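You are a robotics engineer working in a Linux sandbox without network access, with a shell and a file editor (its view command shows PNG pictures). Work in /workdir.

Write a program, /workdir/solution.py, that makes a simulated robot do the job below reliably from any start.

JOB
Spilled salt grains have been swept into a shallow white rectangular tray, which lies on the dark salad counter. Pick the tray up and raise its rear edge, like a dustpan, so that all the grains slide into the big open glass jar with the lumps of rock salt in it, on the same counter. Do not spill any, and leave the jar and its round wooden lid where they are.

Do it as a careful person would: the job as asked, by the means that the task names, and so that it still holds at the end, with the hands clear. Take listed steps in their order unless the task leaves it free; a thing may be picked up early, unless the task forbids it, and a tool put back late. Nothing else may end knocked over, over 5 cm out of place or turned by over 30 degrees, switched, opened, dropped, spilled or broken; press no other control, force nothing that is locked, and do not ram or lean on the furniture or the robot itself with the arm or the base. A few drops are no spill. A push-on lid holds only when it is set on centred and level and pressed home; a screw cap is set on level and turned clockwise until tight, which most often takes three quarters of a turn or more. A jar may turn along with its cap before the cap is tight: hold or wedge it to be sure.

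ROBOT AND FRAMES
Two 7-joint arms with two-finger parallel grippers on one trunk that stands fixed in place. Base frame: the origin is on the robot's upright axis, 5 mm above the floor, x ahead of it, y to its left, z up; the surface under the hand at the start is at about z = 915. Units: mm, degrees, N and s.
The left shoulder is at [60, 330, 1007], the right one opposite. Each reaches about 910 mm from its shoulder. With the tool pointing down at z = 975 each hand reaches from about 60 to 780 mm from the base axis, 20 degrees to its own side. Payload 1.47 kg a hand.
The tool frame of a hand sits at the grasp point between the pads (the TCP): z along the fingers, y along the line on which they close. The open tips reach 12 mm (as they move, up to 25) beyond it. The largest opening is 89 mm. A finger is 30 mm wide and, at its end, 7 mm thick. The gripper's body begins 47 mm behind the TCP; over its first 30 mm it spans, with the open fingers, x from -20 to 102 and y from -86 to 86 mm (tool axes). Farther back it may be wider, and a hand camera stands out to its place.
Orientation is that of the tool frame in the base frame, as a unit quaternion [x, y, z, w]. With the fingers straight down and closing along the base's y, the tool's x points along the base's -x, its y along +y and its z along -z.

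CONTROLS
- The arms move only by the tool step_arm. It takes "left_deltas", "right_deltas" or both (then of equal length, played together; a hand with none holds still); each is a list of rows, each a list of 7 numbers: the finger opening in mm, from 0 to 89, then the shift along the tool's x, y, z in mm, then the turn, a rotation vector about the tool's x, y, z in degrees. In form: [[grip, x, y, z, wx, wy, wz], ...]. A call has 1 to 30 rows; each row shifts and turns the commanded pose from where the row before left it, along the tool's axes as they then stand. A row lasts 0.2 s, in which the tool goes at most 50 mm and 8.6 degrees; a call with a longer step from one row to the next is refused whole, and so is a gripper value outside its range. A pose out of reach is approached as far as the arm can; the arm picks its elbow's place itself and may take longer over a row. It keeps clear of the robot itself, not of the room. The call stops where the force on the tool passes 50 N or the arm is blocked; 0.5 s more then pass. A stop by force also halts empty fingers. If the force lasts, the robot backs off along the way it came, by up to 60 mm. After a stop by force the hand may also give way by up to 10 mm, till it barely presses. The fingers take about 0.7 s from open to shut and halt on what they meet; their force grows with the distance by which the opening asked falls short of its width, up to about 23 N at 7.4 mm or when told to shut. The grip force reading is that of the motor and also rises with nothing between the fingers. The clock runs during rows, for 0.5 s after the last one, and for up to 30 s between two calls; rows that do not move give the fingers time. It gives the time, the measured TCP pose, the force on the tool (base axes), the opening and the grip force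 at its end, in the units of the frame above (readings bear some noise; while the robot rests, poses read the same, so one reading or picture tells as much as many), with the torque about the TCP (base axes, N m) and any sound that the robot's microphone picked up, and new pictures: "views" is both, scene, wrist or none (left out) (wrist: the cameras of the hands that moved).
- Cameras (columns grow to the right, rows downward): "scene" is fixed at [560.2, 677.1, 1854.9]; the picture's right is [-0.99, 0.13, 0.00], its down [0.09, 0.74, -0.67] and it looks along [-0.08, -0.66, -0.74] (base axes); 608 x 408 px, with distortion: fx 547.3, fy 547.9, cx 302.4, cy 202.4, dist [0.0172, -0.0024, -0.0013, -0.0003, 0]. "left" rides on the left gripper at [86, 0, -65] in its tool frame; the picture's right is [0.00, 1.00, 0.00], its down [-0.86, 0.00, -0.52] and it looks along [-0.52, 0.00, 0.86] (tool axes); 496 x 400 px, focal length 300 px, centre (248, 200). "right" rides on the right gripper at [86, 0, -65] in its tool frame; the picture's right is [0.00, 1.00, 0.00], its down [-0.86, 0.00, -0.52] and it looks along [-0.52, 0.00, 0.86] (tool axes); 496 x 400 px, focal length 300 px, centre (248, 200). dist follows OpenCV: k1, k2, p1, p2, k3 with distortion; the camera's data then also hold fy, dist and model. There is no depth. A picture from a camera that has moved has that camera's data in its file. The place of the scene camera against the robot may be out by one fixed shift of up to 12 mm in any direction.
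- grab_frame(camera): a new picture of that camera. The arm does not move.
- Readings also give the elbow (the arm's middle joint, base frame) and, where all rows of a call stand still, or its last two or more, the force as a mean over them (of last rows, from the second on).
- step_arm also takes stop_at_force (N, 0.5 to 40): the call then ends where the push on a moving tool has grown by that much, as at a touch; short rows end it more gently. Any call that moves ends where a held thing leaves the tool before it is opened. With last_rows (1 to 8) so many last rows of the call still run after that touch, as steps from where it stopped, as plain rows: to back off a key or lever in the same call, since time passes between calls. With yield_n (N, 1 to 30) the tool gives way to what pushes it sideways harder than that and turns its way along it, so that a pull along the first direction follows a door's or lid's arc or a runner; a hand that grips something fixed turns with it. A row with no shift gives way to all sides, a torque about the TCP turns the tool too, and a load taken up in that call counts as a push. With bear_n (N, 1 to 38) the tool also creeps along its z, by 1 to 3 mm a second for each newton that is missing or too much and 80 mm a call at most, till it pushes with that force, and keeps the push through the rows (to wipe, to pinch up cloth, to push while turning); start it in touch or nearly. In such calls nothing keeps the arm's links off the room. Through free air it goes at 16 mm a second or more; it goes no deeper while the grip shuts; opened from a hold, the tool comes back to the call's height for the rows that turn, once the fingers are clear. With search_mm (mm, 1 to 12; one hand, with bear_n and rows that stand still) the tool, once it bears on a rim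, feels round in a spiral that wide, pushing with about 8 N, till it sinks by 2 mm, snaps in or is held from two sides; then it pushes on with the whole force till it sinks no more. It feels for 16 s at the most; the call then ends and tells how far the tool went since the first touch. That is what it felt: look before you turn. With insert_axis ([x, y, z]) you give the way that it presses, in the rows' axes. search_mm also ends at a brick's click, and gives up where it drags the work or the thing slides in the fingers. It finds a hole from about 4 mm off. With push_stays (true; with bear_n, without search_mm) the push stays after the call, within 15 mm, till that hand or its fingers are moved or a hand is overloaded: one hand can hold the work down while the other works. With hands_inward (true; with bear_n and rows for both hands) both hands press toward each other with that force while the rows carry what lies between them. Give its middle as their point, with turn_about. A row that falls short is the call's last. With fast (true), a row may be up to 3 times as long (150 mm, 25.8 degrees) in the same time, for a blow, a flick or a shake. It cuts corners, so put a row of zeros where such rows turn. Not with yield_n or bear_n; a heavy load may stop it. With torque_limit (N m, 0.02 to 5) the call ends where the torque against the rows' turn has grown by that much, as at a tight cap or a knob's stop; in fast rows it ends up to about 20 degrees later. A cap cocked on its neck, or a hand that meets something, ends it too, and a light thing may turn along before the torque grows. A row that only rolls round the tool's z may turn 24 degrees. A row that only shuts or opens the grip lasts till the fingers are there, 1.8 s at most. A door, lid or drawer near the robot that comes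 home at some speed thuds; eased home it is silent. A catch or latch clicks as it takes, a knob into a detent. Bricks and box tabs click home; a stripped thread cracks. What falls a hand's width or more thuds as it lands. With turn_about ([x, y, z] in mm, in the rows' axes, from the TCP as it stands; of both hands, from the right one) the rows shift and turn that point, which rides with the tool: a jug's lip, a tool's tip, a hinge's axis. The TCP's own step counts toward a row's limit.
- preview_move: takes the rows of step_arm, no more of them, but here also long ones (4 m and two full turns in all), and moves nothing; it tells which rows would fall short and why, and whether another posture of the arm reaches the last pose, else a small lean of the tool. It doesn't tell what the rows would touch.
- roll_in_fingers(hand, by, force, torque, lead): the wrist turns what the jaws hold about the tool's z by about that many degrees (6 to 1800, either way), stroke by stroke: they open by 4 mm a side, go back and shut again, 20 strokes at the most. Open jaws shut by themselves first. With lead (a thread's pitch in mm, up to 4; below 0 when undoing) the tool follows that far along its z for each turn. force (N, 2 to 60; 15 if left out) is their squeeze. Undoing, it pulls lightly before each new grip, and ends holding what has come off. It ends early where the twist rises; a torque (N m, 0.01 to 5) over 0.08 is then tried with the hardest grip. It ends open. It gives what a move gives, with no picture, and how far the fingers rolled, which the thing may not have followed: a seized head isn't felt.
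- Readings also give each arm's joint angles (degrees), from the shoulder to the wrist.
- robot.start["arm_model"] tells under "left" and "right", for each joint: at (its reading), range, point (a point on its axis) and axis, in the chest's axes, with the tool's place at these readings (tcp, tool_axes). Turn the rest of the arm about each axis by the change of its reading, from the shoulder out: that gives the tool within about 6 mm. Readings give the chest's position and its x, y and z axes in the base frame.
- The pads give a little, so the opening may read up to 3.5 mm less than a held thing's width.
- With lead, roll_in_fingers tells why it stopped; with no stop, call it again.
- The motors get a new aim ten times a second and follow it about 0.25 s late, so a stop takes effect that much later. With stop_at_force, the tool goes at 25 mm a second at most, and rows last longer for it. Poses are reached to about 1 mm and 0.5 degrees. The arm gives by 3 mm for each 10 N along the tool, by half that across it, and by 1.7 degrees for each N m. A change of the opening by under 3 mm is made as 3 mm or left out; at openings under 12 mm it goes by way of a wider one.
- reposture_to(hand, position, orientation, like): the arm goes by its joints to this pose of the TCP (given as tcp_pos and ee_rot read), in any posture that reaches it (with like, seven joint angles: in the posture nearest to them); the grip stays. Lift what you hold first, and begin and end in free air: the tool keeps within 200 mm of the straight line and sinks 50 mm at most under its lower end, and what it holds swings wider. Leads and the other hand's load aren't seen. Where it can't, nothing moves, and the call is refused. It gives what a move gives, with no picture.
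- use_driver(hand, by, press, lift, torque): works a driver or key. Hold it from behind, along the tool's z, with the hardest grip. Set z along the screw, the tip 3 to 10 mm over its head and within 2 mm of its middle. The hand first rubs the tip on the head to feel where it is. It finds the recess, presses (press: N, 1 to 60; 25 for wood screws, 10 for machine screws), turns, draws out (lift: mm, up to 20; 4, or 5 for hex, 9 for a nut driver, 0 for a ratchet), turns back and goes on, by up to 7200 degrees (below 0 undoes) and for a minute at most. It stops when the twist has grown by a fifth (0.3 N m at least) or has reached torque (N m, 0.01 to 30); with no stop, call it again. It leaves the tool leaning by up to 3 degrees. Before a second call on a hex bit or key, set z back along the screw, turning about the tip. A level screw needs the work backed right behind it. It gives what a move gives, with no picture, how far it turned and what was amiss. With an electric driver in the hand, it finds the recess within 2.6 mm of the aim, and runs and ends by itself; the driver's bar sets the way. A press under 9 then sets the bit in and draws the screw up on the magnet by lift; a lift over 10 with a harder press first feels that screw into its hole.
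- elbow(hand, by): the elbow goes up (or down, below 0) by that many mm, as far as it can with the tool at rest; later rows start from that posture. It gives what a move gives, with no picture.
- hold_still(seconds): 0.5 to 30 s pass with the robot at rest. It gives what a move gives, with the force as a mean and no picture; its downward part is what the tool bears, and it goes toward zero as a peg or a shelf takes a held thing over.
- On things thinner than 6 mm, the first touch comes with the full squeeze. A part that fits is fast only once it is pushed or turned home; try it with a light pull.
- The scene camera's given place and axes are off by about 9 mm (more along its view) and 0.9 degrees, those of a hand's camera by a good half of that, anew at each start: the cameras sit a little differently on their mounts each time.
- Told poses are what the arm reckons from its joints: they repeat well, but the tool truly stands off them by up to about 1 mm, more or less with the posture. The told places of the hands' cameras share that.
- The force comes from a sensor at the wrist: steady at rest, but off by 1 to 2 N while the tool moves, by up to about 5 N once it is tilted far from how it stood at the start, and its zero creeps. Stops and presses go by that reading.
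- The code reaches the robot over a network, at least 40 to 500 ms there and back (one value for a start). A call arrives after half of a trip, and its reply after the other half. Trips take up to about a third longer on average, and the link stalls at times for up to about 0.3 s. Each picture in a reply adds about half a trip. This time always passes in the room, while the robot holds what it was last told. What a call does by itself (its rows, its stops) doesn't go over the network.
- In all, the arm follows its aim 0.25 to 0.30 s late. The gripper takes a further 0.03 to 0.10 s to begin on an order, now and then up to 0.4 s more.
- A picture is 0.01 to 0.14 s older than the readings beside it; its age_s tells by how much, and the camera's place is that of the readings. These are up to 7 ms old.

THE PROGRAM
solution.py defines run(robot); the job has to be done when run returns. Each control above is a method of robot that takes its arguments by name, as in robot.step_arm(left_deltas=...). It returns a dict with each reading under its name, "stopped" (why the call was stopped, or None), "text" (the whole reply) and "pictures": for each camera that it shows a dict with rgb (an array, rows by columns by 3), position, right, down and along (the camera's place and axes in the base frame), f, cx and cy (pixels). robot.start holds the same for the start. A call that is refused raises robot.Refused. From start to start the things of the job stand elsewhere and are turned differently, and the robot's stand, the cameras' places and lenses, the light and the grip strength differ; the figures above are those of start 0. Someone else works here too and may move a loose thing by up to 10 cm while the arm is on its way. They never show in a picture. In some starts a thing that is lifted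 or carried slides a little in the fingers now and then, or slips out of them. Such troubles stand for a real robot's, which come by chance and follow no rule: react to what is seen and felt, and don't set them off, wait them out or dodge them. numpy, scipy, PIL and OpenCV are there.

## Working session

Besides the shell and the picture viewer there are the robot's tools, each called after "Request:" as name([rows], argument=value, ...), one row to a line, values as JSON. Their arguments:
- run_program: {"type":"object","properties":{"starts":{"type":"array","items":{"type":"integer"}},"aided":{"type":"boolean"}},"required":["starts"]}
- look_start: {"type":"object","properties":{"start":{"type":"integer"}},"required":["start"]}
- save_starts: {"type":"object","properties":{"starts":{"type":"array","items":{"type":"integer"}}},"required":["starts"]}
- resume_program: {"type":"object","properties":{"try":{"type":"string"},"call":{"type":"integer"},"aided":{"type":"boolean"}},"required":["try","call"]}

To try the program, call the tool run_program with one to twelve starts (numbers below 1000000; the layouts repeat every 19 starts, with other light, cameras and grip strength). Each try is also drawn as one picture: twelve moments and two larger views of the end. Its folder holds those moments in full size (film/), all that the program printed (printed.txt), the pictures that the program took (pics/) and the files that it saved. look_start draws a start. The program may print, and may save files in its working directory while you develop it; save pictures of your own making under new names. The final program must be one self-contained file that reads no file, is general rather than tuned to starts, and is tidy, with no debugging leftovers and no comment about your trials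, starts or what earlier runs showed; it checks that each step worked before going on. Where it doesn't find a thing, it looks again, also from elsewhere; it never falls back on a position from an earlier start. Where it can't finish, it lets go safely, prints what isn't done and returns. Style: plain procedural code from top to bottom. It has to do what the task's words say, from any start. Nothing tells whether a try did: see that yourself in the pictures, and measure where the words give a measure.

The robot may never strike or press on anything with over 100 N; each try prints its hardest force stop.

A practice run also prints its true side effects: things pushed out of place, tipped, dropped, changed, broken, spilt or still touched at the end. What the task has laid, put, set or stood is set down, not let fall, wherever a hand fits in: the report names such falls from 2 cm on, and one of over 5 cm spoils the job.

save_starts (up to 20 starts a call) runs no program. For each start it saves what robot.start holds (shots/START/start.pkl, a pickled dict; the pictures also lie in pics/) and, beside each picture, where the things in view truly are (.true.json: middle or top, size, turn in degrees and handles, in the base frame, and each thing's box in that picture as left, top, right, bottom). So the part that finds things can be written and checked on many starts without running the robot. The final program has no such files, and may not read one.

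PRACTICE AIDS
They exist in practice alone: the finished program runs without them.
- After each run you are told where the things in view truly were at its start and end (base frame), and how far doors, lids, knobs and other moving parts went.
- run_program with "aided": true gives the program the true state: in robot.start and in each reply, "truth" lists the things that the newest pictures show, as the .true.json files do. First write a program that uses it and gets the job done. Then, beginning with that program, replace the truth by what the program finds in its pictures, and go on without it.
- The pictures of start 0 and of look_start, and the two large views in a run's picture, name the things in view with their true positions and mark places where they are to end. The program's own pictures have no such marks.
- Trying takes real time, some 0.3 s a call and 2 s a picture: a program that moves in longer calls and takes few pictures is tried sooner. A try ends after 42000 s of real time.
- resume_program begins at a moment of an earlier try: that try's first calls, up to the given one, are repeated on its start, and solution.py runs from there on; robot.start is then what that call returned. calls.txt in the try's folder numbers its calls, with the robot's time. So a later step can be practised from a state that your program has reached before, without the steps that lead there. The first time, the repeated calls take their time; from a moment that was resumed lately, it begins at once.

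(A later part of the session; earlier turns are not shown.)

Request:
run_program(starts=[19,20,24,28,34,36], aided=true)

```text
start 19: the program ran to its end; ended at 89 s after 44 calls; force stops 0; side effects: none; picture: runs/008_start19/film.png
truly, at the start (base frame, mm): shallow salad tray middle [765.0, 84.0, 929.0], turned -127.0 degrees; big salt jar middle [428.0, 95.0, 1002.0], turned 174.0 degrees; wooden jar lid middle [467.0, -233.0, 936.0], turned 94.0 degrees; rock salt lump middle [375.0, 100.0, 948.0], turned 174.0 degrees; rock salt lump middle [418.0, 146.0, 948.0], turned 14.0 degrees; rock salt lump middle [428.0, 95.0, 948.0], turned 64.0 degrees; rock salt lump middle [406.0, 46.0, 948.0], turned -136.0 degrees; rock salt lump middle [474.0, 120.0, 948.0], turned -36.0 degrees
truly, at the end (base frame, mm): shallow salad tray middle [766.0, 83.0, 929.0], turned -128.0 degrees; big salt jar middle [428.0, 95.0, 1002.0], turned 174.0 degrees; rock salt lump middle [375.0, 100.0, 948.0], turned 174.0 degrees; rock salt lump middle [418.0, 146.0, 948.0], turned 14.0 degrees; rock salt lump middle [428.0, 95.0, 948.0], turned 64.0 degrees; rock salt lump middle [406.0, 46.0, 948.0], turned -136.0 degrees; rock salt lump middle [474.0, 120.0, 948.0], turned -36.0 degrees; rock salt lump middle [467.0, 59.0, 948.0], turned -86.0 degrees; wooden jar lid middle [467.0, -233.0, 936.0], turned 94.0 degrees
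park [0.39264406] [[-72.   6.   2.  47.  41. 150.  66.]]
look [ 394.  117. 1205.] 1.29 [ 33. -37.   0. 122.   0.  63.   0.]
look [ 699.  107. 1205.] 1.36 [19. 14.  0. 76. -0. 52.  0.]
plan 0.65 left [ 0. -1.  0.] 0 0 [-1  1] 16.0
stopped stopped in row 10 (left hand): the force on the tool changed by as much as was asked; the commanded pose now lies on the row's line, as far along as t
{'stopped in row 10 (left hand)': "the force on the tool changed by as much as was asked; the commanded pose now lies on the row's line, as far along as the tool got"}
touch [-0.1 -0.6  2.6] [-0.1, -0.5, 0.9] [  15.   31.    1.   82.    5.   55. -114.] [15.3, 31.2, 0.5, 81.6, 5.6, 55.2, -113.9]
shut 26.0 e [-1.  1.  1.] tilt 0 0.4 yaw -0.1 w 2.8 25.0 [-0.3, -1.0, 0.4] [428.0, 95.0, 1002.0]
lift 29.0 e [-0.  1.  0.] tilt 1 0.3 yaw -0.5 w 2.8 25.2 [-0.3, -0.8, -1.3] [428.0, 95.0, 1002.0]
carry 33.6 e [-1.  1.  1.] tilt 2 1.9 yaw -0.6 w 2.8 25.4 [-0.4, -0.7, -1.5] [428.0, 95.0, 1002.0]
carry 36.1 e [-1.  1.  1.] tilt 6 6.4 yaw -0.0 w 2.8 24.7 [-0.4, -0.5, -1.2] [428.0, 95.0, 1002.0]
carry 38.6 e [-0.  1.  1.] tilt 15 15.1 yaw 0.0 w 2.8 25.7 [-0.4, -0.4, -1.7] [428.0, 95.0, 1002.0]
pour 44.2 e [-0.  1.  1.] tilt 46 46.4 yaw -0.3 w 2.8 25.7 [-0.6, 0.8, -2.1] [428.0, 95.0, 1002.0]
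pour 49.4 e [-0.  1.  1.] tilt 68 67.8 yaw 0.7 w 2.8 25.2 [-0.3, 0.8, -2.3] [428.0, 95.0, 1002.0]
pour 55.8 e [-1.  0.  2.] tilt 88 88.3 yaw 0.6 w 2.8 25.1 [-0.4, 1.2, -2.2] [428.0, 95.0, 1002.0]
pour 64.0 e [-1.  1.  3.] tilt 120 120.2 yaw 0.2 w 2.8 25.1 [-0.2, 1.2, -1.7] [428.0, 95.0, 1002.0]
back 69.0 e [-1.  0.  2.] tilt 15 15.0 yaw 0.1 w 2.8 25.3 [-0.4, -0.1, -1.0] [428.0, 95.0, 1002.0]
back 75.4 e [0. 1. 2.] tilt 1 0.4 yaw -0.1 w 2.8 25.3 [-0.4, -0.7, -0.3] [428.0, 95.0, 1002.0]
stopped stopped in row 6 (left hand): the force on the tool changed by as much as was asked; the commanded pose now lies on the row's line, as far along as th
{'stopped in row 6 (left hand)': "the force on the tool changed by as much as was asked; the commanded pose now lies on the row's line, as far along as the tool got"}
down 79.3 e [-1.  1.  1.] tilt 0 0.4 yaw 0.4 w 2.8 25.4 [-0.1, -0.8, 0.8] [428.0, 95.0, 1002.0]
look [ 394.  117. 1205.] 1.29 [ 33. -37.   0. 122.   0.  63.   0.]

start 20: the program ran to its end; ended at 78 s after 44 calls; force stops 0; side effects: none; picture: runs/008_start20/film.png
truly, at the start (base frame, mm): shallow salad tray middle [874.0, -22.0, 937.0], turned 98.0 degrees; big salt jar middle [431.0, 110.0, 1010.0], turned 156.0 degrees; rock salt lump middle [382.0, 132.0, 956.0], turned 156.0 degrees; rock salt lump middle [395.0, 71.0, 956.0], turned -154.0 degrees; rock salt lump middle [437.0, 162.0, 956.0], turned -4.0 degrees; rock salt lump middle [431.0, 111.0, 956.0], turned 46.0 degrees; rock salt lump middle [457.0, 64.0, 956.0], turned -104.0 degrees; rock salt lump middle [482.0, 121.0, 956.0], turned -54.0 degrees
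truly, at the end (base frame, mm): shallow salad tray middle [875.0, -18.0, 937.0], turned 97.0 degrees; big salt jar middle [431.0, 110.0, 1010.0], turned 156.0 degrees; rock salt lump middle [395.0, 71.0, 956.0], turned -154.0 degrees; rock salt lump middle [431.0, 111.0, 956.0], turned 46.0 degrees; rock salt lump middle [457.0, 64.0, 956.0], turned -104.0 degrees; rock salt lump middle [382.0, 132.0, 956.0], turned 156.0 degrees; rock salt lump middle [482.0, 121.0, 956.0], turned -54.0 degrees; rock salt lump middle [437.0, 162.0, 956.0], turned -4.0 degrees; potted succulent middle [616.0, 757.0, 1200.0], turned 88.0 degrees
park [0.20630895] [[-68.   0.  -1.  52.  33. 144.  68.]]
look [ 405.   79. 1213.] 1.29 [ 50. -10.   0. 100.  -0.  59.   0.]
look [ 752.  -68. 1213.] 1.46 [21. 21.  0. 73. -0. 36.  0.]
plan 2.43 right [-1.  0.  0.] 0 -40 [1 1] -16.0
stopped stopped in row 11 (right hand): the force on the tool changed by as much as was asked; the commanded pose now lies on the row's line, as far along as 
{'stopped in row 11 (right hand)': "the force on the tool changed by as much as was asked; the commanded pose now lies on the row's line, as far along as the tool got"}
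touch [ 1.  -0.6  4. ] [1.0, 0.5, 3.0] [ 21.  56. -16.  53.  32.  33.  -8.] [19.6, 56.9, -13.8, 51.5, 30.1, 33.1, -6.7]
shut 21.9 e [-0. -2.  2.] tilt 0 0.1 yaw -0.1 w 2.8 25.1 [-0.2, 0.6, 1.8] [431.0, 110.0, 1010.0]
lift 24.2 e [-0. -1.  1.] tilt 0 0.4 yaw -0.1 w 2.8 25.2 [-0.1, 0.8, -0.6] [431.0, 110.0, 1010.0]
carry 27.7 e [-1. -2.  1.] tilt 2 1.7 yaw -0.7 w 2.8 25.6 [-0.1, 0.9, -0.3] [431.0, 110.0, 1010.0]
carry 30.1 e [-0. -2.  1.] tilt 7 6.6 yaw 0.1 w 2.8 25.2 [0.1, 0.9, -0.6] [431.0, 110.0, 1010.0]
carry 32.3 e [ 0. -0. -4.] tilt 14 15.1 yaw -0.5 w 3.1 25.1 [0.0, 0.7, -1.0] [431.0, 110.0, 1010.0]
pour 37.0 e [ 1.  1. -4.] tilt 46 46.5 yaw -0.1 w 2.8 25.4 [0.1, 1.7, -0.8] [431.0, 110.0, 1010.0]
pour 42.0 e [ 1.  2. -3.] tilt 66 67.5 yaw 1.2 w 2.8 25.2 [0.5, 2.7, -0.3] [431.0, 110.0, 1010.0]
pour 47.4 e [ 2.  2. -2.] tilt 87 88.6 yaw 1.7 w 2.8 25.4 [0.7, 3.5, 0.7] [431.0, 110.0, 1010.0]
pour 55.3 e [ 2.  2. -1.] tilt 119 120.0 yaw 0.6 w 2.8 24.8 [1.0, 4.7, 1.9] [431.0, 110.0, 1010.0]
back 60.2 e [ 1.  0. -3.] tilt 14 14.9 yaw -0.1 w 2.8 25.3 [0.1, 0.8, -0.1] [431.0, 110.0, 1010.0]
back 66.3 e [ 1.  0. -4.] tilt 1 0.2 yaw 0.1 w 3.1 25.4 [0.0, 0.9, -0.1] [431.0, 110.0, 1010.0]
stopped stopped in row 4 (right hand): the held thing left the tool; the commanded pose is now the measured one
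{'stopped in row 4 (right hand)': 'the held thing left the tool; the commanded pose is now the measured one'}
stopped stopped in row 4 (right hand): the force on the tool changed by as much as was asked; the commanded pose now lies on the row's line, as far along as t
{'stopped in row 4 (right hand)': "the force on the tool changed by as much as was asked; the commanded pose now lies on the row's line, as far along as the tool got"}
down 69.5 e [  3.  -0. -21.] tilt 0 0.7 yaw -0.9 w 0.0 20.2 [-0.1, 0.7, 2.7] [431.0, 110.0, 1010.0]
look [ 405.   79. 1213.] 1.29 [ 50. -10.   0. 100.  -0.  59.   0.]

start 24: the program ran to its end; ended at 79 s after 44 calls; force stops 0; side effects: none; picture: runs/008_start24/film.png
truly, at the start (base frame, mm): shallow salad tray middle [761.0, 356.0, 934.0], turned 174.0 degrees; big salt jar middle [413.0, 114.0, 1008.0], turned -18.0 degrees; wooden jar lid middle [546.0, -333.0, 941.0], turned 96.0 degrees; rock salt lump middle [383.0, 157.0, 953.0], turned 82.0 degrees; rock salt lump middle [363.0, 98.0, 953.0], turned 132.0 degrees; rock salt lump middle [413.0, 113.0, 953.0], turned -128.0 degrees; rock salt lump middle [445.0, 156.0, 953.0], turned 32.0 degrees
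truly, at the end (base frame, mm): shallow salad tray middle [753.0, 338.0, 934.0], turned 174.0 degrees; big salt jar middle [413.0, 114.0, 1008.0], turned -18.0 degrees; rock salt lump middle [383.0, 157.0, 953.0], turned 82.0 degrees; rock salt lump middle [363.0, 98.0, 953.0], turned 132.0 degrees; rock salt lump middle [413.0, 113.0, 953.0], turned -128.0 degrees; rock salt lump middle [445.0, 156.0, 953.0], turned 32.0 degrees; rock salt lump middle [412.0, 61.0, 953.0], turned -178.0 degrees; rock salt lump middle [464.0, 97.0, 953.0], turned -18.0 degrees
. -0. 68.  0. 64. -0.]
plan 1.26 left [0. 1. 0.] 0 -20 [-1 -1] 16.0
stopped stopped in row 9 (left hand): the force on the tool changed by as much as was asked; the commanded pose now lies on the row's line, as far along as th
{'stopped in row 9 (left hand)': "the force on the tool changed by as much as was asked; the commanded pose now lies on the row's line, as far along as the tool got"}
touch [ 0.8 -0.   2.3] [0.7, -0.2, -0.2] [ 13.  29.  -6.  86. -14.  45.   8.] [11.8, 29.9, -4.8, 85.8, -14.9, 45.6, 8.5]
shut 23.8 e [-1.  1.  1.] tilt 0 0.3 yaw 0.3 w 2.6 20.0 [0.6, -0.3, -0.7] [413.0, 114.0, 1008.0]
stopped stopped in row 7 (left hand): the held thing left the tool; the commanded pose is now the measured one
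{'stopped in row 7 (left hand)': 'the held thing left the tool; the commanded pose is now the measured one'}
lift 25.8 e [ -0.  -1. -60.] tilt 0 0.3 yaw -2.2 w 0.0 18.4 [0.6, -0.3, -0.7] [413.0, 114.0, 1008.0]
carry 29.5 e [-149. -122. -225.] tilt 0 1.7 yaw -7.3 w 0.0 18.7 [0.9, -0.3, -0.7] [413.0, 114.0, 1008.0]
carry 32.5 e [-327. -221. -189.] tilt 0 6.4 yaw -12.3 w 0.0 18.7 [0.7, -0.1, -0.7] [413.0, 114.0, 1008.0]
carry 35.5 e [-524. -292.  -84.] tilt 0 15.1 yaw -17.2 w 0.0 18.7 [0.5, 0.4, -0.3] [413.0, 114.0, 1008.0]
pour 39.9 e [-504. -272.  174.] tilt 0 46.5 yaw -7.5 w 0.0 19.0 [-0.3, 0.1, 0.4] [413.0, 114.0, 1008.0]
pour 44.9 e [-432. -203.  321.] tilt 0 67.8 yaw 6.4 w 0.0 18.7 [-0.6, 0.1, 1.1] [413.0, 114.0, 1008.0]
pour 50.1 e [-339. -107.  411.] tilt 0 88.1 yaw 24.9 w 0.0 18.3 [-0.4, 0.1, 2.0] [413.0, 114.0, 1008.0]
pour 57.9 e [-166.   67.  447.] tilt 0 120.5 yaw 53.9 w 0.0 19.0 [0.6, -0.1, 2.1] [413.0, 114.0, 1008.0]
back 62.7 e [-524. -292.  -85.] tilt 0 14.9 yaw -16.9 w 0.0 18.3 [0.3, -0.2, -0.3] [413.0, 114.0, 1008.0]
back 69.0 e [  1.  -1. -61.] tilt 0 0.1 yaw -2.0 w 0.0 18.6 [0.7, -0.2, -0.6] [413.0, 114.0, 1008.0]
err [ 1.7  0.6 12.1] [11.9, 28.3, -5.0, 85.1, -14.6, 46.7, 8.0] []
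stopped stopped in row 4 (left hand): the force on the tool changed by as much as was asked; the commanded pose now lies on the row's line, as far along as th
{'stopped in row 4 (left hand)': "the force on the tool changed by as much as was asked; the commanded pose now lies on the row's line, as far along as the tool got"}
down 71.7 e [  0.   1. -22.] tilt 0 0.7 yaw -2.2 w 0.0 19.1 [0.8, -0.1, 2.0] [413.0, 114.0, 1008.0]
err [-0.7  0.3 -3.1] [14.5, 18.6, -3.7, 76.7, -14.0, 66.0, 6.1] []
look [ 379.  135. 1210.] 1.29 [ 31. -41.  -0. 124.   0.  65.  -0.]

start 28: the program ran to its end; ended at 82 s after 44 calls; force stops 0; side effects: none; picture: runs/008_start28/film.png
truly, at the start (base frame, mm): shallow salad tray middle [508.0, -219.0, 940.0], turned 103.0 degrees; big salt jar middle [876.0, -233.0, 1013.0], turned 59.0 degrees; iced tea dispenser clasp middle [552.0, 655.0, 1261.0], turned to 0.0 degrees (shut 0.0, open 100.0); iced tea dispenser tap middle [481.0, 647.0, 1041.0], turned to 0.0 degrees (shut 0.0, open 90.0)
truly, at the end (base frame, mm): shallow salad tray middle [497.0, -205.0, 940.0], turned 108.0 degrees; big salt jar middle [876.0, -233.0, 1013.0], turned 59.0 degrees; rock salt lump middle [827.0, -253.0, 959.0], turned 159.0 degrees; rock salt lump middle [842.0, -193.0, 959.0], turned 109.0 degrees; rock salt lump middle [876.0, -234.0, 959.0], turned -51.0 degrees; rock salt lump middle [879.0, -286.0, 959.0], turned -152.0 degrees; rock salt lump middle [903.0, -188.0, 959.0], turned 59.0 degrees; rock salt lump middle [926.0, -246.0, 959.0], turned -101.0 degrees; iced tea dispenser clasp middle [552.0, 655.0, 1261.0], turned to 0.0 degrees (shut 0.0, open 100.0); iced tea dispenser tap middle [481.0, 647.0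, 1041.0], turned to 0.0 degrees (shut 0.0, open 90.0); iced tea dispenser lid middle [628.0, 664.0, 1273.0], turned to -0.0 degrees (shut 0.0, open 125.0)
truly, parts that move: iced tea dispenser clasp turns from 0 (shut) to 100 (open) degrees: 0 at the start, 0 to 0 on the way, 0 at the end; iced tea dispenser tap turns from 0 (shut) to 90 (open) degrees: 0 at the start, 0 to 0 on the way, 0 at the end; iced tea dispenser lid turns from 0 (shut) to 125 (open) degrees: -0 at the start, -0 to -0 on the way, -0 at the end
park [0.03630335] [[-79.  -8.  -2.  71.  49. 138.  79.]]
look [ 777. -245. 1216.] 1.37 [ 7. 21. -0. 70.  0. 45. -0.]
look [ 469. -229. 1216.] 1.33 [ 14. -31.  -0. 117.   0.  63.  -0.]
plan 1.85 right [0. 1. 0.] -0.5 -40 [ 1 -1] 32.0
touch [ 0.1 -0.1 10.8] [-0.4, -0.1, -1.1] [ 46.  -7.   0. 132. -41.  76. 146.] [43.8, -7.2, 1.4, 132.8, -40.8, 74.0, 145.5]
shut 25.7 e [-0.  0.  1.] tilt 0 0.2 yaw -0.3 w 2.8 24.9 [-0.3, 0.1, -0.9] [876.0, -233.0, 1013.0]
stopped stopped in row 7 (right hand): the held thing left the tool; the commanded pose is now the measured one
{'stopped in row 7 (right hand)': 'the held thing left the tool; the commanded pose is now the measured one'}
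lift 27.6 e [  2.  -2. -54.] tilt 0 0.4 yaw -1.1 w 0.0 23.3 [-0.5, -0.1, -0.9] [876.0, -233.0, 1013.0]
carry 30.7 e [  21.    8. -231.] tilt 0 1.5 yaw -11.6 w 0.0 22.4 [-0.8, -0.1, -1.0] [876.0, -233.0, 1013.0]
carry 33.9 e [ 196.  100. -224.] tilt 0 6.8 yaw -22.8 w 0.0 22.3 [-0.5, -0.2, -1.3] [876.0, -233.0, 1013.0]
carry 36.9 e [ 420.  129. -185.] tilt 0 15.0 yaw -33.7 w 0.0 22.5 [-0.4, -0.4, -0.8] [876.0, -233.0, 1013.0]
pour 41.5 e [ 473.   69. -102.] tilt 0 46.4 yaw -43.5 w 0.0 22.7 [-0.7, 0.0, -2.0] [876.0, -233.0, 1013.0]
pour 46.6 e [487.  55. -35.] tilt 0 67.6 yaw -57.3 w 0.0 22.6 [-1.1, 0.0, -2.7] [876.0, -233.0, 1013.0]
pour 52.0 e [485.  59.  34.] tilt 0 89.0 yaw -77.1 w 0.0 22.3 [-1.5, 0.2, -3.3] [876.0, -233.0, 1013.0]
pour 59.8 e [461.  83. 113.] tilt 0 119.6 yaw -104.3 w 0.0 23.0 [-1.3, 0.2, -4.0] [876.0, -233.0, 1013.0]
back 64.9 e [ 419.  125. -184.] tilt 0 15.1 yaw -34.0 w 0.0 22.4 [-0.5, -0.3, -1.3] [876.0, -233.0, 1013.0]
back 70.5 e [  1.  -1. -61.] tilt 0 0.1 yaw -1.1 w 0.0 23.0 [-0.5, -0.4, -1.0] [876.0, -233.0, 1013.0]
err [ 0.7  1.5 11.9] [42.2, -8.7, 4.7, 130.0, -39.9, 77.9, 144.5] []
stopped stopped in row 2 (right hand): the force on the tool changed by as much as was asked; the commanded pose now lies on the row's line, as far along as t
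{'stopped in row 2 (right hand)': "the force on the tool changed by as much as was asked; the commanded pose now lies on the row's line, as far along as the tool got"}
down 73.0 e [  1.  -2. -21.] tilt 0 0.5 yaw -1.7 w 0.0 22.7 [-1.3, 0.3, 0.9] [876.0, -233.0, 1013.0]
look [ 777. -245. 1216.] 1.37 [ 7. 21. -0. 70.  0. 45. -0.]

start 34: the program ran to its end; ended at 92 s after 44 calls; force stops 0; side effects: none; picture: runs/008_start34/film.png
truly, at the start (base frame, mm): shallow salad tray middle [562.0, 12.0, 939.0], turned 3.0 degrees; big salt jar middle [877.0, -41.0, 1012.0], turned 115.0 degrees
truly, at the end (base frame, mm): shallow salad tray middle [562.0, 9.0, 939.0], turned 2.0 degrees; big salt jar middle [877.0, -41.0, 1012.0], turned 115.0 degrees; rock salt lump middle [824.0, -47.0, 958.0], turned 165.0 degrees; rock salt lump middle [866.0, -93.0, 958.0], turned -145.0 degrees; rock salt lump middle [878.0, -41.0, 958.0], turned 5.0 degrees; rock salt lump middle [854.0, 7.0, 958.0], turned 115.0 degrees; rock salt lump middle [922.0, -67.0, 958.0], turned -95.0 degrees; rock salt lump middle [915.0, -6.0, 958.0], turned -45.0 degrees
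park [0.03327056] [[-78. -13.  -3.  75.  46. 132.  84.]]
look [ 754.  -84. 1215.] 1.43 [19. 20. -0. 74.  0. 35. -0.]
look [ 529.  -11. 1215.] 1.33 [34. -4. -0. 93.  0. 59. -0.]
plan 2.0 right [-1.  0.  0.] -0.5 -40 [1 1] 64.0
stopped stopped in row 10 (right hand): the force on the tool changed by as much as was asked; the commanded pose now lies on the row's line, as far along as 
{'stopped in row 10 (right hand)': "the force on the tool changed by as much as was asked; the commanded pose now lies on the row's line, as far along as the tool got"}
touch [ 0.5 -0.3  3.6] [-0.6, 0.1, 0.3] [ 66.  40. -11.  67. -25. 100. 149.] [66.6, 39.7, -12.2, 68.0, -24.9, 99.3, 148.7]
shut 27.5 e [ 1. -1.  1.] tilt 0 0.5 yaw 0.2 w 3.0 18.9 [0.2, 0.0, 0.3] [877.0, -41.0, 1012.0]
lift 30.4 e [ 0. -1. -0.] tilt 0 0.3 yaw -0.9 w 3.3 19.0 [0.0, 0.6, -2.2] [877.0, -41.0, 1012.0]
carry 35.0 e [ 1. -1. -0.] tilt 2 1.8 yaw -0.5 w 3.3 19.6 [0.1, 0.0, -2.0] [877.0, -41.0, 1012.0]
carry 37.8 e [ 0. -2.  1.] tilt 6 6.6 yaw -0.2 w 3.0 19.8 [0.2, 0.0, -1.7] [877.0, -41.0, 1012.0]
carry 41.0 e [ 0. -1.  1.] tilt 15 14.8 yaw 0.0 w 3.0 19.6 [0.2, 0.3, -1.4] [877.0, -41.0, 1012.0]
pour 46.6 e [ 0. -1.  1.] tilt 46 46.7 yaw 0.3 w 3.3 20.1 [0.1, 0.0, -1.5] [877.0, -41.0, 1012.0]
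pour 51.8 e [ 1. -0.  1.] tilt 66 67.3 yaw 1.6 w 3.0 19.1 [0.2, 0.1, -1.3] [877.0, -41.0, 1012.0]
pour 58.2 e [ 1. -0.  3.] tilt 88 88.6 yaw 1.5 w 3.0 18.9 [0.4, -0.3, -0.6] [877.0, -41.0, 1012.0]
pour 66.3 e [1. 0. 3.] tilt 119 120.1 yaw 0.6 w 3.0 19.4 [0.3, -0.6, -0.2] [877.0, -41.0, 1012.0]
back 71.4 e [ 0. -1.  0.] tilt 15 15.1 yaw 0.1 w 3.3 18.9 [-0.2, 0.6, -1.2] [877.0, -41.0, 1012.0]
back 77.8 e [ 0. -1. -0.] tilt 0 0.2 yaw -0.1 w 3.3 19.2 [-0.5, 0.4, -1.3] [877.0, -41.0, 1012.0]
stopped stopped in row 7 (right hand): the force on the tool changed by as much as was asked; the commanded pose now lies on the row's line, as far along as t
{'stopped in row 7 (right hand)': "the force on the tool changed by as much as was asked; the commanded pose now lies on the row's line, as far along as the tool got"}
down 81.5 e [ 0. -2.  0.] tilt 0 0.2 yaw -0.6 w 3.3 18.2 [-0.1, 0.6, 0.4] [877.0, -41.0, 1012.0]
look [ 754.  -84. 1215.] 1.43 [19. 20. -0. 74.  0. 35. -0.]

start 36: the program ran to its end; ended at 87 s after 44 calls; force stops 0; side effects: none; picture: runs/008_start36/film.png
truly, at the start (base frame, mm): shallow salad tray middle [486.0, -300.0, 941.0], turned 16.0 degrees; big salt jar middle [907.0, -196.0, 1015.0], turned -80.0 degrees
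truly, at the end (base frame, mm): shallow salad tray middle [497.0, -299.0, 941.0], turned 14.0 degrees; big salt jar middle [907.0, -196.0, 1015.0], turned -80.0 degrees; rock salt lump middle [860.0, -220.0, 960.0], turned 120.0 degrees; rock salt lump middle [870.0, -159.0, 960.0], turned 70.0 degrees; rock salt lump middle [906.0, -196.0, 960.0], turned 170.0 degrees; rock salt lump middle [916.0, -248.0, 960.0], turned -80.0 degrees; rock salt lump middle [931.0, -149.0, 960.0], turned 20.0 degrees; rock salt lump middle [959.0, -204.0, 960.0], turned -30.0 degrees
park [0.03629266] [[-79. -10.  -2.  73.  48. 136.  81.]]
look [ 779. -216. 1217.] 1.43 [ 9. 18.  0. 77. -0. 34.  0.]
look [ 446. -303. 1217.] 1.33 [  4. -38.   0. 121.   0.  65.   0.]
plan 2.67 right [-1.  0.  0.] -0.5 -40 [1 1] 32.0
touch [-0.5  0.1 10.4] [0.1, 0.1, 0.4] [ 40. -31.  -1. 153. -45.  72. 137.] [38.8, -30.8, -1.8, 154.1, -45.7, 69.9, 137.7]
shut 27.6 e [ 0. -2.  1.] tilt 0 0.3 yaw -0.0 w 2.7 25.2 [0.0, 0.2, 0.4] [907.0, -196.0, 1015.0]
lift 30.4 e [ 0. -2.  0.] tilt 1 0.3 yaw -0.1 w 2.7 25.7 [0.1, 0.1, -1.3] [907.0, -196.0, 1015.0]
stopped stopped in row 4 (right hand): the held thing left the tool; the commanded pose is now the measured one
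{'stopped in row 4 (right hand)': 'the held thing left the tool; the commanded pose is now the measured one'}
carry 32.3 e [   4.   -3. -121.] tilt 0 0.1 yaw -4.6 w 0.0 22.9 [-0.2, 0.1, 0.3] [907.0, -196.0, 1015.0]
carry 36.3 e [-138.  160. -232.] tilt 0 6.6 yaw -22.2 w 0.0 22.6 [-0.5, 0.1, 0.2] [907.0, -196.0, 1015.0]
carry 39.6 e [-205.  364. -209.] tilt 0 15.2 yaw -32.0 w 0.0 22.9 [-0.2, -0.1, -0.1] [907.0, -196.0, 1015.0]
pour 44.8 e [-131.  441. -173.] tilt 0 46.5 yaw -22.6 w 0.0 23.3 [-0.1, 0.3, 0.1] [907.0, -196.0, 1015.0]
pour 49.9 e [ -94.  474. -127.] tilt 0 67.5 yaw -8.9 w 0.0 22.7 [-0.5, 0.2, 0.5] [907.0, -196.0, 1015.0]
pour 55.9 e [-73. 496. -69.] tilt 0 88.5 yaw 10.8 w 0.0 22.4 [-0.5, 0.0, 0.5] [907.0, -196.0, 1015.0]
pour 64.0 e [-65. 507.  29.] tilt 0 119.8 yaw 38.1 w 0.0 23.2 [-0.7, 0.2, 0.7] [907.0, -196.0, 1015.0]
back 68.9 e [-206.  363. -212.] tilt 0 14.8 yaw -32.2 w 0.0 23.0 [-0.1, 0.0, 0.7] [907.0, -196.0, 1015.0]
back 74.7 e [  6.   1. -60.] tilt 0 0.3 yaw -0.7 w 0.0 22.8 [0.0, 0.1, 0.1] [907.0, -196.0, 1015.0]
err [ 1.1  1.5 11.2] [41.1, -32.9, -1.6, 151.3, -44.4, 74.4, 136.1] []
stopped stopped in row 3 (right hand): the force on the tool changed by as much as was asked; the commanded pose now lies on the row's line, as far along as t
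{'stopped in row 3 (right hand)': "the force on the tool changed by as much as was asked; the commanded pose now lies on the row's line, as far along as the tool got"}
down 77.5 e [  6.  -3. -20.] tilt 0 0.3 yaw -1.1 w 0.0 22.7 [0.6, 0.7, 2.9] [907.0, -196.0, 1015.0]
look [ 779. -216. 1217.] 1.43 [ 9. 18.  0. 77. -0. 34.  0.]
```

```bash
cd /workdir && ls dev runs && cat dev/plan.py
```

```text
dev:
common.py
crops.png
exp1.py
exp2.py
kin.py
kin0.py
left_all.png
mont.py
plan.py
rect.py
right_all.png
scene_0.png
scene_12.png
scene_18.png
scene_6.png
test_plan.py
v.png
v2.png

runs:
002_start8
003_start18
004_start1
005_start12
006_start12
007_start12
008_start19
008_start20
008_start24
008_start28
008_start34
008_start36
import itertools

import cv2
import numpy as np
from scipy.spatial.transform import Rotation as Rot

UP = np.array([0.0, 0.0, 1.0])
TRAY_HALF = np.array([110.0, 85.0])
TRAY_HEIGHT = 28.0
WALL_LEAN = np.radians(13.0)
JAR_RADIUS = 88.0
JAR_HEIGHT = 175.0
TIP = 24.5
FINGER_HALF = 15.0
BITE = 21.0
LIFT = 60.0
CARRY_TILT = 15.0
FULL_TILT = 120.0

HAND_BALLS = np.array([[0, 0, -260, 55], [0, 0, -190, 52], [0, 0, -130, 52], [0, 0, -90, 42], [86, 0, -75, 28],
                       [60, 0, -110, 35], [0, 45, -65, 28], [0, -45, -65, 28]], float)
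TRAY_POINTS = np.array([[x * 114, y * 89, z] for x in np.linspace(-1, 1, 5) for y in np.linspace(-1, 1, 5)
                        for z in (0, -TRAY_HEIGHT) if max(abs(x), abs(y)) == 1 or (z < 0 and x == y == 0)])


def turn(axis, degrees):
    K, angle = np.cross(np.eye(3), axis), np.radians(np.asarray(degrees))[..., None, None]
    return np.eye(3) + np.sin(angle) * K + (1 - np.cos(angle)) * (K @ K)


def apply(R, v):
    return np.einsum('...ij,...j->...i', R, v)


def make_arm(start, hand):
    m = start['arm_model'][hand]
    C, origin = np.array(start['chest axes']).T, np.array(start['chest position'])
    axis = np.array(m['axis']) @ C.T
    axis /= np.linalg.norm(axis, axis=1)[:, None]
    limits = np.radians(m['range'])
    return dict(hand=hand, side=1 if hand == 'left' else -1, at=np.radians(m['at']), low=limits[:, 0], high=limits[:, 1], axis=axis,
                point=np.array(m['point']) @ C.T + origin, cross=np.cross(np.eye(3), axis[:, None]),
                tcp=C @ np.array(m['tcp']) + origin, R=Rot.from_matrix(C @ np.array(m['tool_axes']).T).as_matrix())


def forward(arm, q):
    R, shift, points, axes = np.tile(np.eye(3), (len(q), 1, 1)), np.zeros((len(q), 3)), [], []
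    for k in range(7):
        points.append(R @ arm['point'][k] + shift)
        axes.append(R @ arm['axis'][k])
        angle, K = (q[:, k] - arm['at'][k])[:, None, None], arm['cross'][k]
        R = R @ (np.eye(3) + np.sin(angle) * K + (1 - np.cos(angle)) * (K @ K))
        shift = points[-1] - R @ arm['point'][k]
    return R @ arm['tcp'] + shift, R @ arm['R'], np.stack(points, 1), np.stack(axes, 1)


def solve(arm, q, p, R, rounds):
    """Least joint motion from the postures q to the poses (p, R); also the miss in mm."""
    for k in range(rounds + 1):
        at, axes_now, points, axes = forward(arm, q)
        error = np.hstack([(p - at) / 300, Rot.from_matrix(R @ axes_now.transpose(0, 2, 1)).as_rotvec()])
        if k == rounds:
            return q, 300 * np.linalg.norm(error, axis=1), points, axes
        J = np.concatenate([np.cross(axes, at[:, None] - points) / 300, axes], 2)
        step = (J @ np.linalg.solve(J.transpose(0, 2, 1) @ J + 3e-4 * np.eye(6), error[..., None]))[..., 0]
        q = q + step / np.maximum(1, np.abs(step).max(1, keepdims=True) / 0.3)


def jar_gap(points, world):
    side = np.linalg.norm(points[..., :2] - world['jar'], axis=-1) - JAR_RADIUS
    return box_gap(side, points[..., 2] - world['counter'] - JAR_HEIGHT)


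def box_gap(*outside):
    outside = np.stack(np.broadcast_arrays(*outside))
    return np.linalg.norm(np.maximum(outside, 0), axis=0) + np.minimum(outside.max(0), 0)


def side_gap(points, world):
    x, y, z = points[..., 0], np.abs(points[..., 1]), points[..., 2] - world['counter']
    return np.minimum(box_gap(200 - x, world['side'] - y, z - 190), box_gap(330 - x, 600 - y, z - 480))


def robot_gap(points, side):
    x, y = points[..., 0], -side * points[..., 1]
    return np.minimum(np.minimum(np.hypot(x - 60, y - 330) - 100, np.hypot(x + 30, y) - 45), box_gap(x - 380, 420 - y))


def room_gap(points, world, side):
    return np.min([jar_gap(points, world), side_gap(points, world), robot_gap(points, side), points[..., 2] - world['counter'] - 30], 0)


def hand_gap(arm, p, R, world):
    balls = p[..., None, :] + apply(R[..., None, :, :], HAND_BALLS[:, :3])
    return np.minimum((room_gap(balls, world, arm['side']) - HAND_BALLS[:, 3]).min(-1), jar_gap(p, world) - 35)


def link_gap(arm, points, axes, world):
    elbow, wrist = points[:, 3], points[:, 5]
    balls = [elbow + f * (wrist - elbow) + s * 70 * axes[:, 3] for f in (0, 0.3) for s in (-1, 1)]
    balls += [elbow + 0.65 * (wrist - elbow)] + [wrist + s * 45 * axes[:, 5] for s in (-1, 1)]
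    return room_gap(np.stack(balls, 1), world, arm['side']).min(1) - 60


def stretch(arm, p, R):
    """The least distance from shoulder to wrist that the poses need."""
    v = p - 247 * R[..., 2] - arm['point'][0]
    along = (v * R[..., 2]).sum(-1)
    return np.hypot(along, np.sqrt(np.maximum((v * v).sum(-1) - along ** 2, 0)) - 76)


def ramp(value, good, bad):
    """0 on the good side, 1 at bad, and steeply more beyond."""
    x = np.maximum((value - good) / (bad - good), 0)
    return x ** 2 + 20 * np.maximum(x - 1, 0)


def posture_cost(arm, q, miss, points, axes, world):
    room = np.degrees(np.minimum(q - arm['low'], arm['high'] - q).min(1))
    return (ramp(room, 30, 6) + ramp(np.degrees(q[:, 3]), 65, 35) + ramp(np.degrees(q[:, 3]), 135, 160)
            + ramp(link_gap(arm, points, axes, world), 60, 0) + ramp(miss, 1, 4))


def follow(arm, q, p, R, world):
    """Track paths (path, step, ...) from the postures q; gives the last postures and the worst step's cost."""
    worst = np.zeros(len(q))
    for k in range(p.shape[1]):
        before = q
        q, miss, points, axes = solve(arm, q, p[:, k], R[:, k], 3)
        worst = np.maximum(worst, posture_cost(arm, q, miss, points, axes, world)
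                           + ramp(np.degrees(np.abs(q - before).max(1)), 18, 40))
    return q, worst


def postures(arm, p, R, world):
    """An elbow-up posture for each pose, and its cost."""
    toward = p - 247 * R[..., 2] - arm['point'][0]
    best, cost = np.zeros((len(p), 7)), np.full(len(p), np.inf)
    for roll in (-120, 0, 120):
        q = np.tile(np.radians([0, 20, 0, 80, 0, 70, roll]), (len(p), 1))
        q[:, 0] = np.arctan2(toward[:, 1], toward[:, 0]) * np.sign(arm['axis'][0, 2])
        q, miss, points, axes = solve(arm, q, p, R, 25)
        q = (q + np.pi) % (2 * np.pi) - np.pi
        c = posture_cost(arm, q, miss, points, axes, world) + 0.3 * q[:, 2] ** 2 + 0.05 * q[:, 4] ** 2
        best[c < cost], cost = q[c < cost], np.minimum(c, cost)
    return best, cost


def wall_grasps():
    """Pinches of the tray's walls, in the frame of the tray's rim."""
    grasps = []
    for out, place, slant, flip in itertools.product(([1, 0], [-1, 0], [0, 1], [0, -1]), (-0.5, 0, 0.5),
                                                     (-40, -20, 0, 20, 40), (1, -1)):
        out = np.append(out, 0.0)
        along = np.cross(UP, out)
        rise = np.cos(WALL_LEAN) * UP + np.sin(WALL_LEAN) * out
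        a = np.radians(slant)
        z, y = -np.cos(a) * rise - np.sin(a) * along, flip * np.cross(along, rise)
        rim = out * (np.abs(out[:2]) @ TRAY_HALF - 2) + along * place * (np.abs(along[:2]) @ TRAY_HALF)
        tip = rim - rise * (BITE - FINGER_HALF * abs(np.sin(a)))
        grasps.append(dict(p=tip - TIP * z, R=np.stack([np.cross(y, z), y, z], 1), out=out, rim=rim, slant=slant, place=place,
                           cost=0.6 * abs(place) + 0.5 * (slant / 40) ** 2))
    return grasps


def pour_poses(world, corner, heading, tilts):
    """Poses of the tray, turned by heading, as it tips over that corner above the jar's mouth."""
    lip = np.append(corner * (TRAY_HALF - 4), 0)
    down = np.append(corner, 0) / np.sqrt(2)
    Z = turn(UP, heading)[..., None, :, :]
    R = Z @ turn(np.cross(UP, down), tilts)
    height = np.interp(tilts, [15, 45, 75, 100], [50, 32, 12, 5])
    place = np.append(world['jar'], world['counter'] + JAR_HEIGHT) + height[:, None] * UP - 5 * (Z @ down)
    return place - R @ lip, R


def carry_poses(world, corner, swing, rise, steps):
    """Poses of the tray from its place on the counter to the start of the pour."""
    s = np.linspace(0, 1, steps + 1)
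    start = np.append(world['tray'], world['counter'] + TRAY_HEIGHT + LIFT)
    end = pour_poses(world, corner, world['yaw'] + swing, np.array([CARRY_TILT]))[0]
    across = np.interp(s, [max(-rise, 0), 1], [0, 1])
    c = start + across[:, None] * (end - start)
    c[..., 2] = start[2] + np.minimum(s / abs(rise), 1) * (end[..., 2] - start[2])
    down = np.append(corner, 0) / np.sqrt(2)
    return c, turn(UP, world['yaw'] + swing[..., None] * s) @ turn(np.cross(UP, down), CARRY_TILT * s ** 2)


def tray_gap(c, R, world):
    points = c[..., None, :] + apply(R[..., None, :, :], TRAY_POINTS)
    return points


def make_plans(arms, world):
    yaw = turn(UP, world['yaw'])
    centre = np.append(world['tray'], world['counter'] + TRAY_HEIGHT)
    swings = np.arange(-160.0, 161, 16)
    tilts = np.linspace(CARRY_TILT, FULL_TILT, 11)[1:]
    routes = []
    for corner, rise in itertools.product(([1, 1], [1, -1], [-1, 1], [-1, -1]), (-0.3, 0.3, 0.6)):
        corner = np.array(corner)
        c, R = carry_poses(world, corner, swings, rise, 12)
        points = tray_gap(c, R, world)
        gap = jar_gap(points, world).min((1, 2))
        c2, R2 = pour_poses(world, corner, world['yaw'] + swings, tilts)
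        c, R = np.concatenate([c, c2], 1), np.concatenate([R, R2], 1)
        points = tray_gap(c, R, world)
        shoulder = np.hypot(points[..., 0] - 60, np.abs(points[..., 1]) - 330).min((1, 2))
        cost = (ramp(gap, 20, 10) + ramp(shoulder, 220, 130) + 0.3 * (swings / 120) ** 2 + 0.5 * (corner[0] != world['heap'])
                + ramp(side_gap(points, world).min((1, 2)), 20, -30))
        routes += [dict(corner=corner, rise=rise, swing=swings[k], c=c[k], R=R[k], cost=cost[k])
                   for k in np.flatnonzero(cost < 6)]
    if not routes:
        return []
    route_c, route_R, route_cost, corners = (np.array([r[key] for r in routes]) for key in ('c', 'R', 'cost', 'corner'))
    grasps = wall_grasps()
    p = np.array([centre + yaw @ g['p'] for g in grasps])
    R = np.array([yaw @ g['R'] for g in grasps])
    plans = []
    for arm in arms:
        q, grasp_cost = postures(arm, p, R, world)
        grasp_cost += ramp(hand_gap(arm, p, R, world), 40, 5)
        options = []
        for i in np.flatnonzero(grasp_cost < 5):
            g = grasps[i]
            path_p, path_R = route_c + route_R @ g['p'], route_R @ g['R']
            beside = corners @ g['out'][:2] > 0
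            cost = route_cost + g['cost'] + ramp(hand_gap(arm, path_p, path_R, world).min(1), 40, 5) + 100 * beside
            guess = cost + grasp_cost[i] + ramp(stretch(arm, path_p, path_R).max(1), 590, 642)
            options += [(guess[k], cost[k], i, k, path_p[k], path_R[k]) for k in np.argsort(guess)[:40] if guess[k] < 12]
        options = sorted(options, key=lambda o: o[0])[:1500]
        if options:
            _, cost, gi, ri, path_p, path_R = (np.array(column) for column in zip(*options))
            last, worst = follow(arm, q[gi], path_p, path_R, world)
            cost = cost + worst + grasp_cost[gi]
            plans += [dict(cost=cost[k], arm=arm, grasp=grasps[gi[k]], route=routes[ri[k]], q=q[gi[k]], last=last[k], parts=(worst[k], grasp_cost[gi[k]], routes[ri[k]]['cost']))
                      for k in np.argsort(cost)[:20]]
    return sorted(plans, key=lambda plan: plan['cost'])
```

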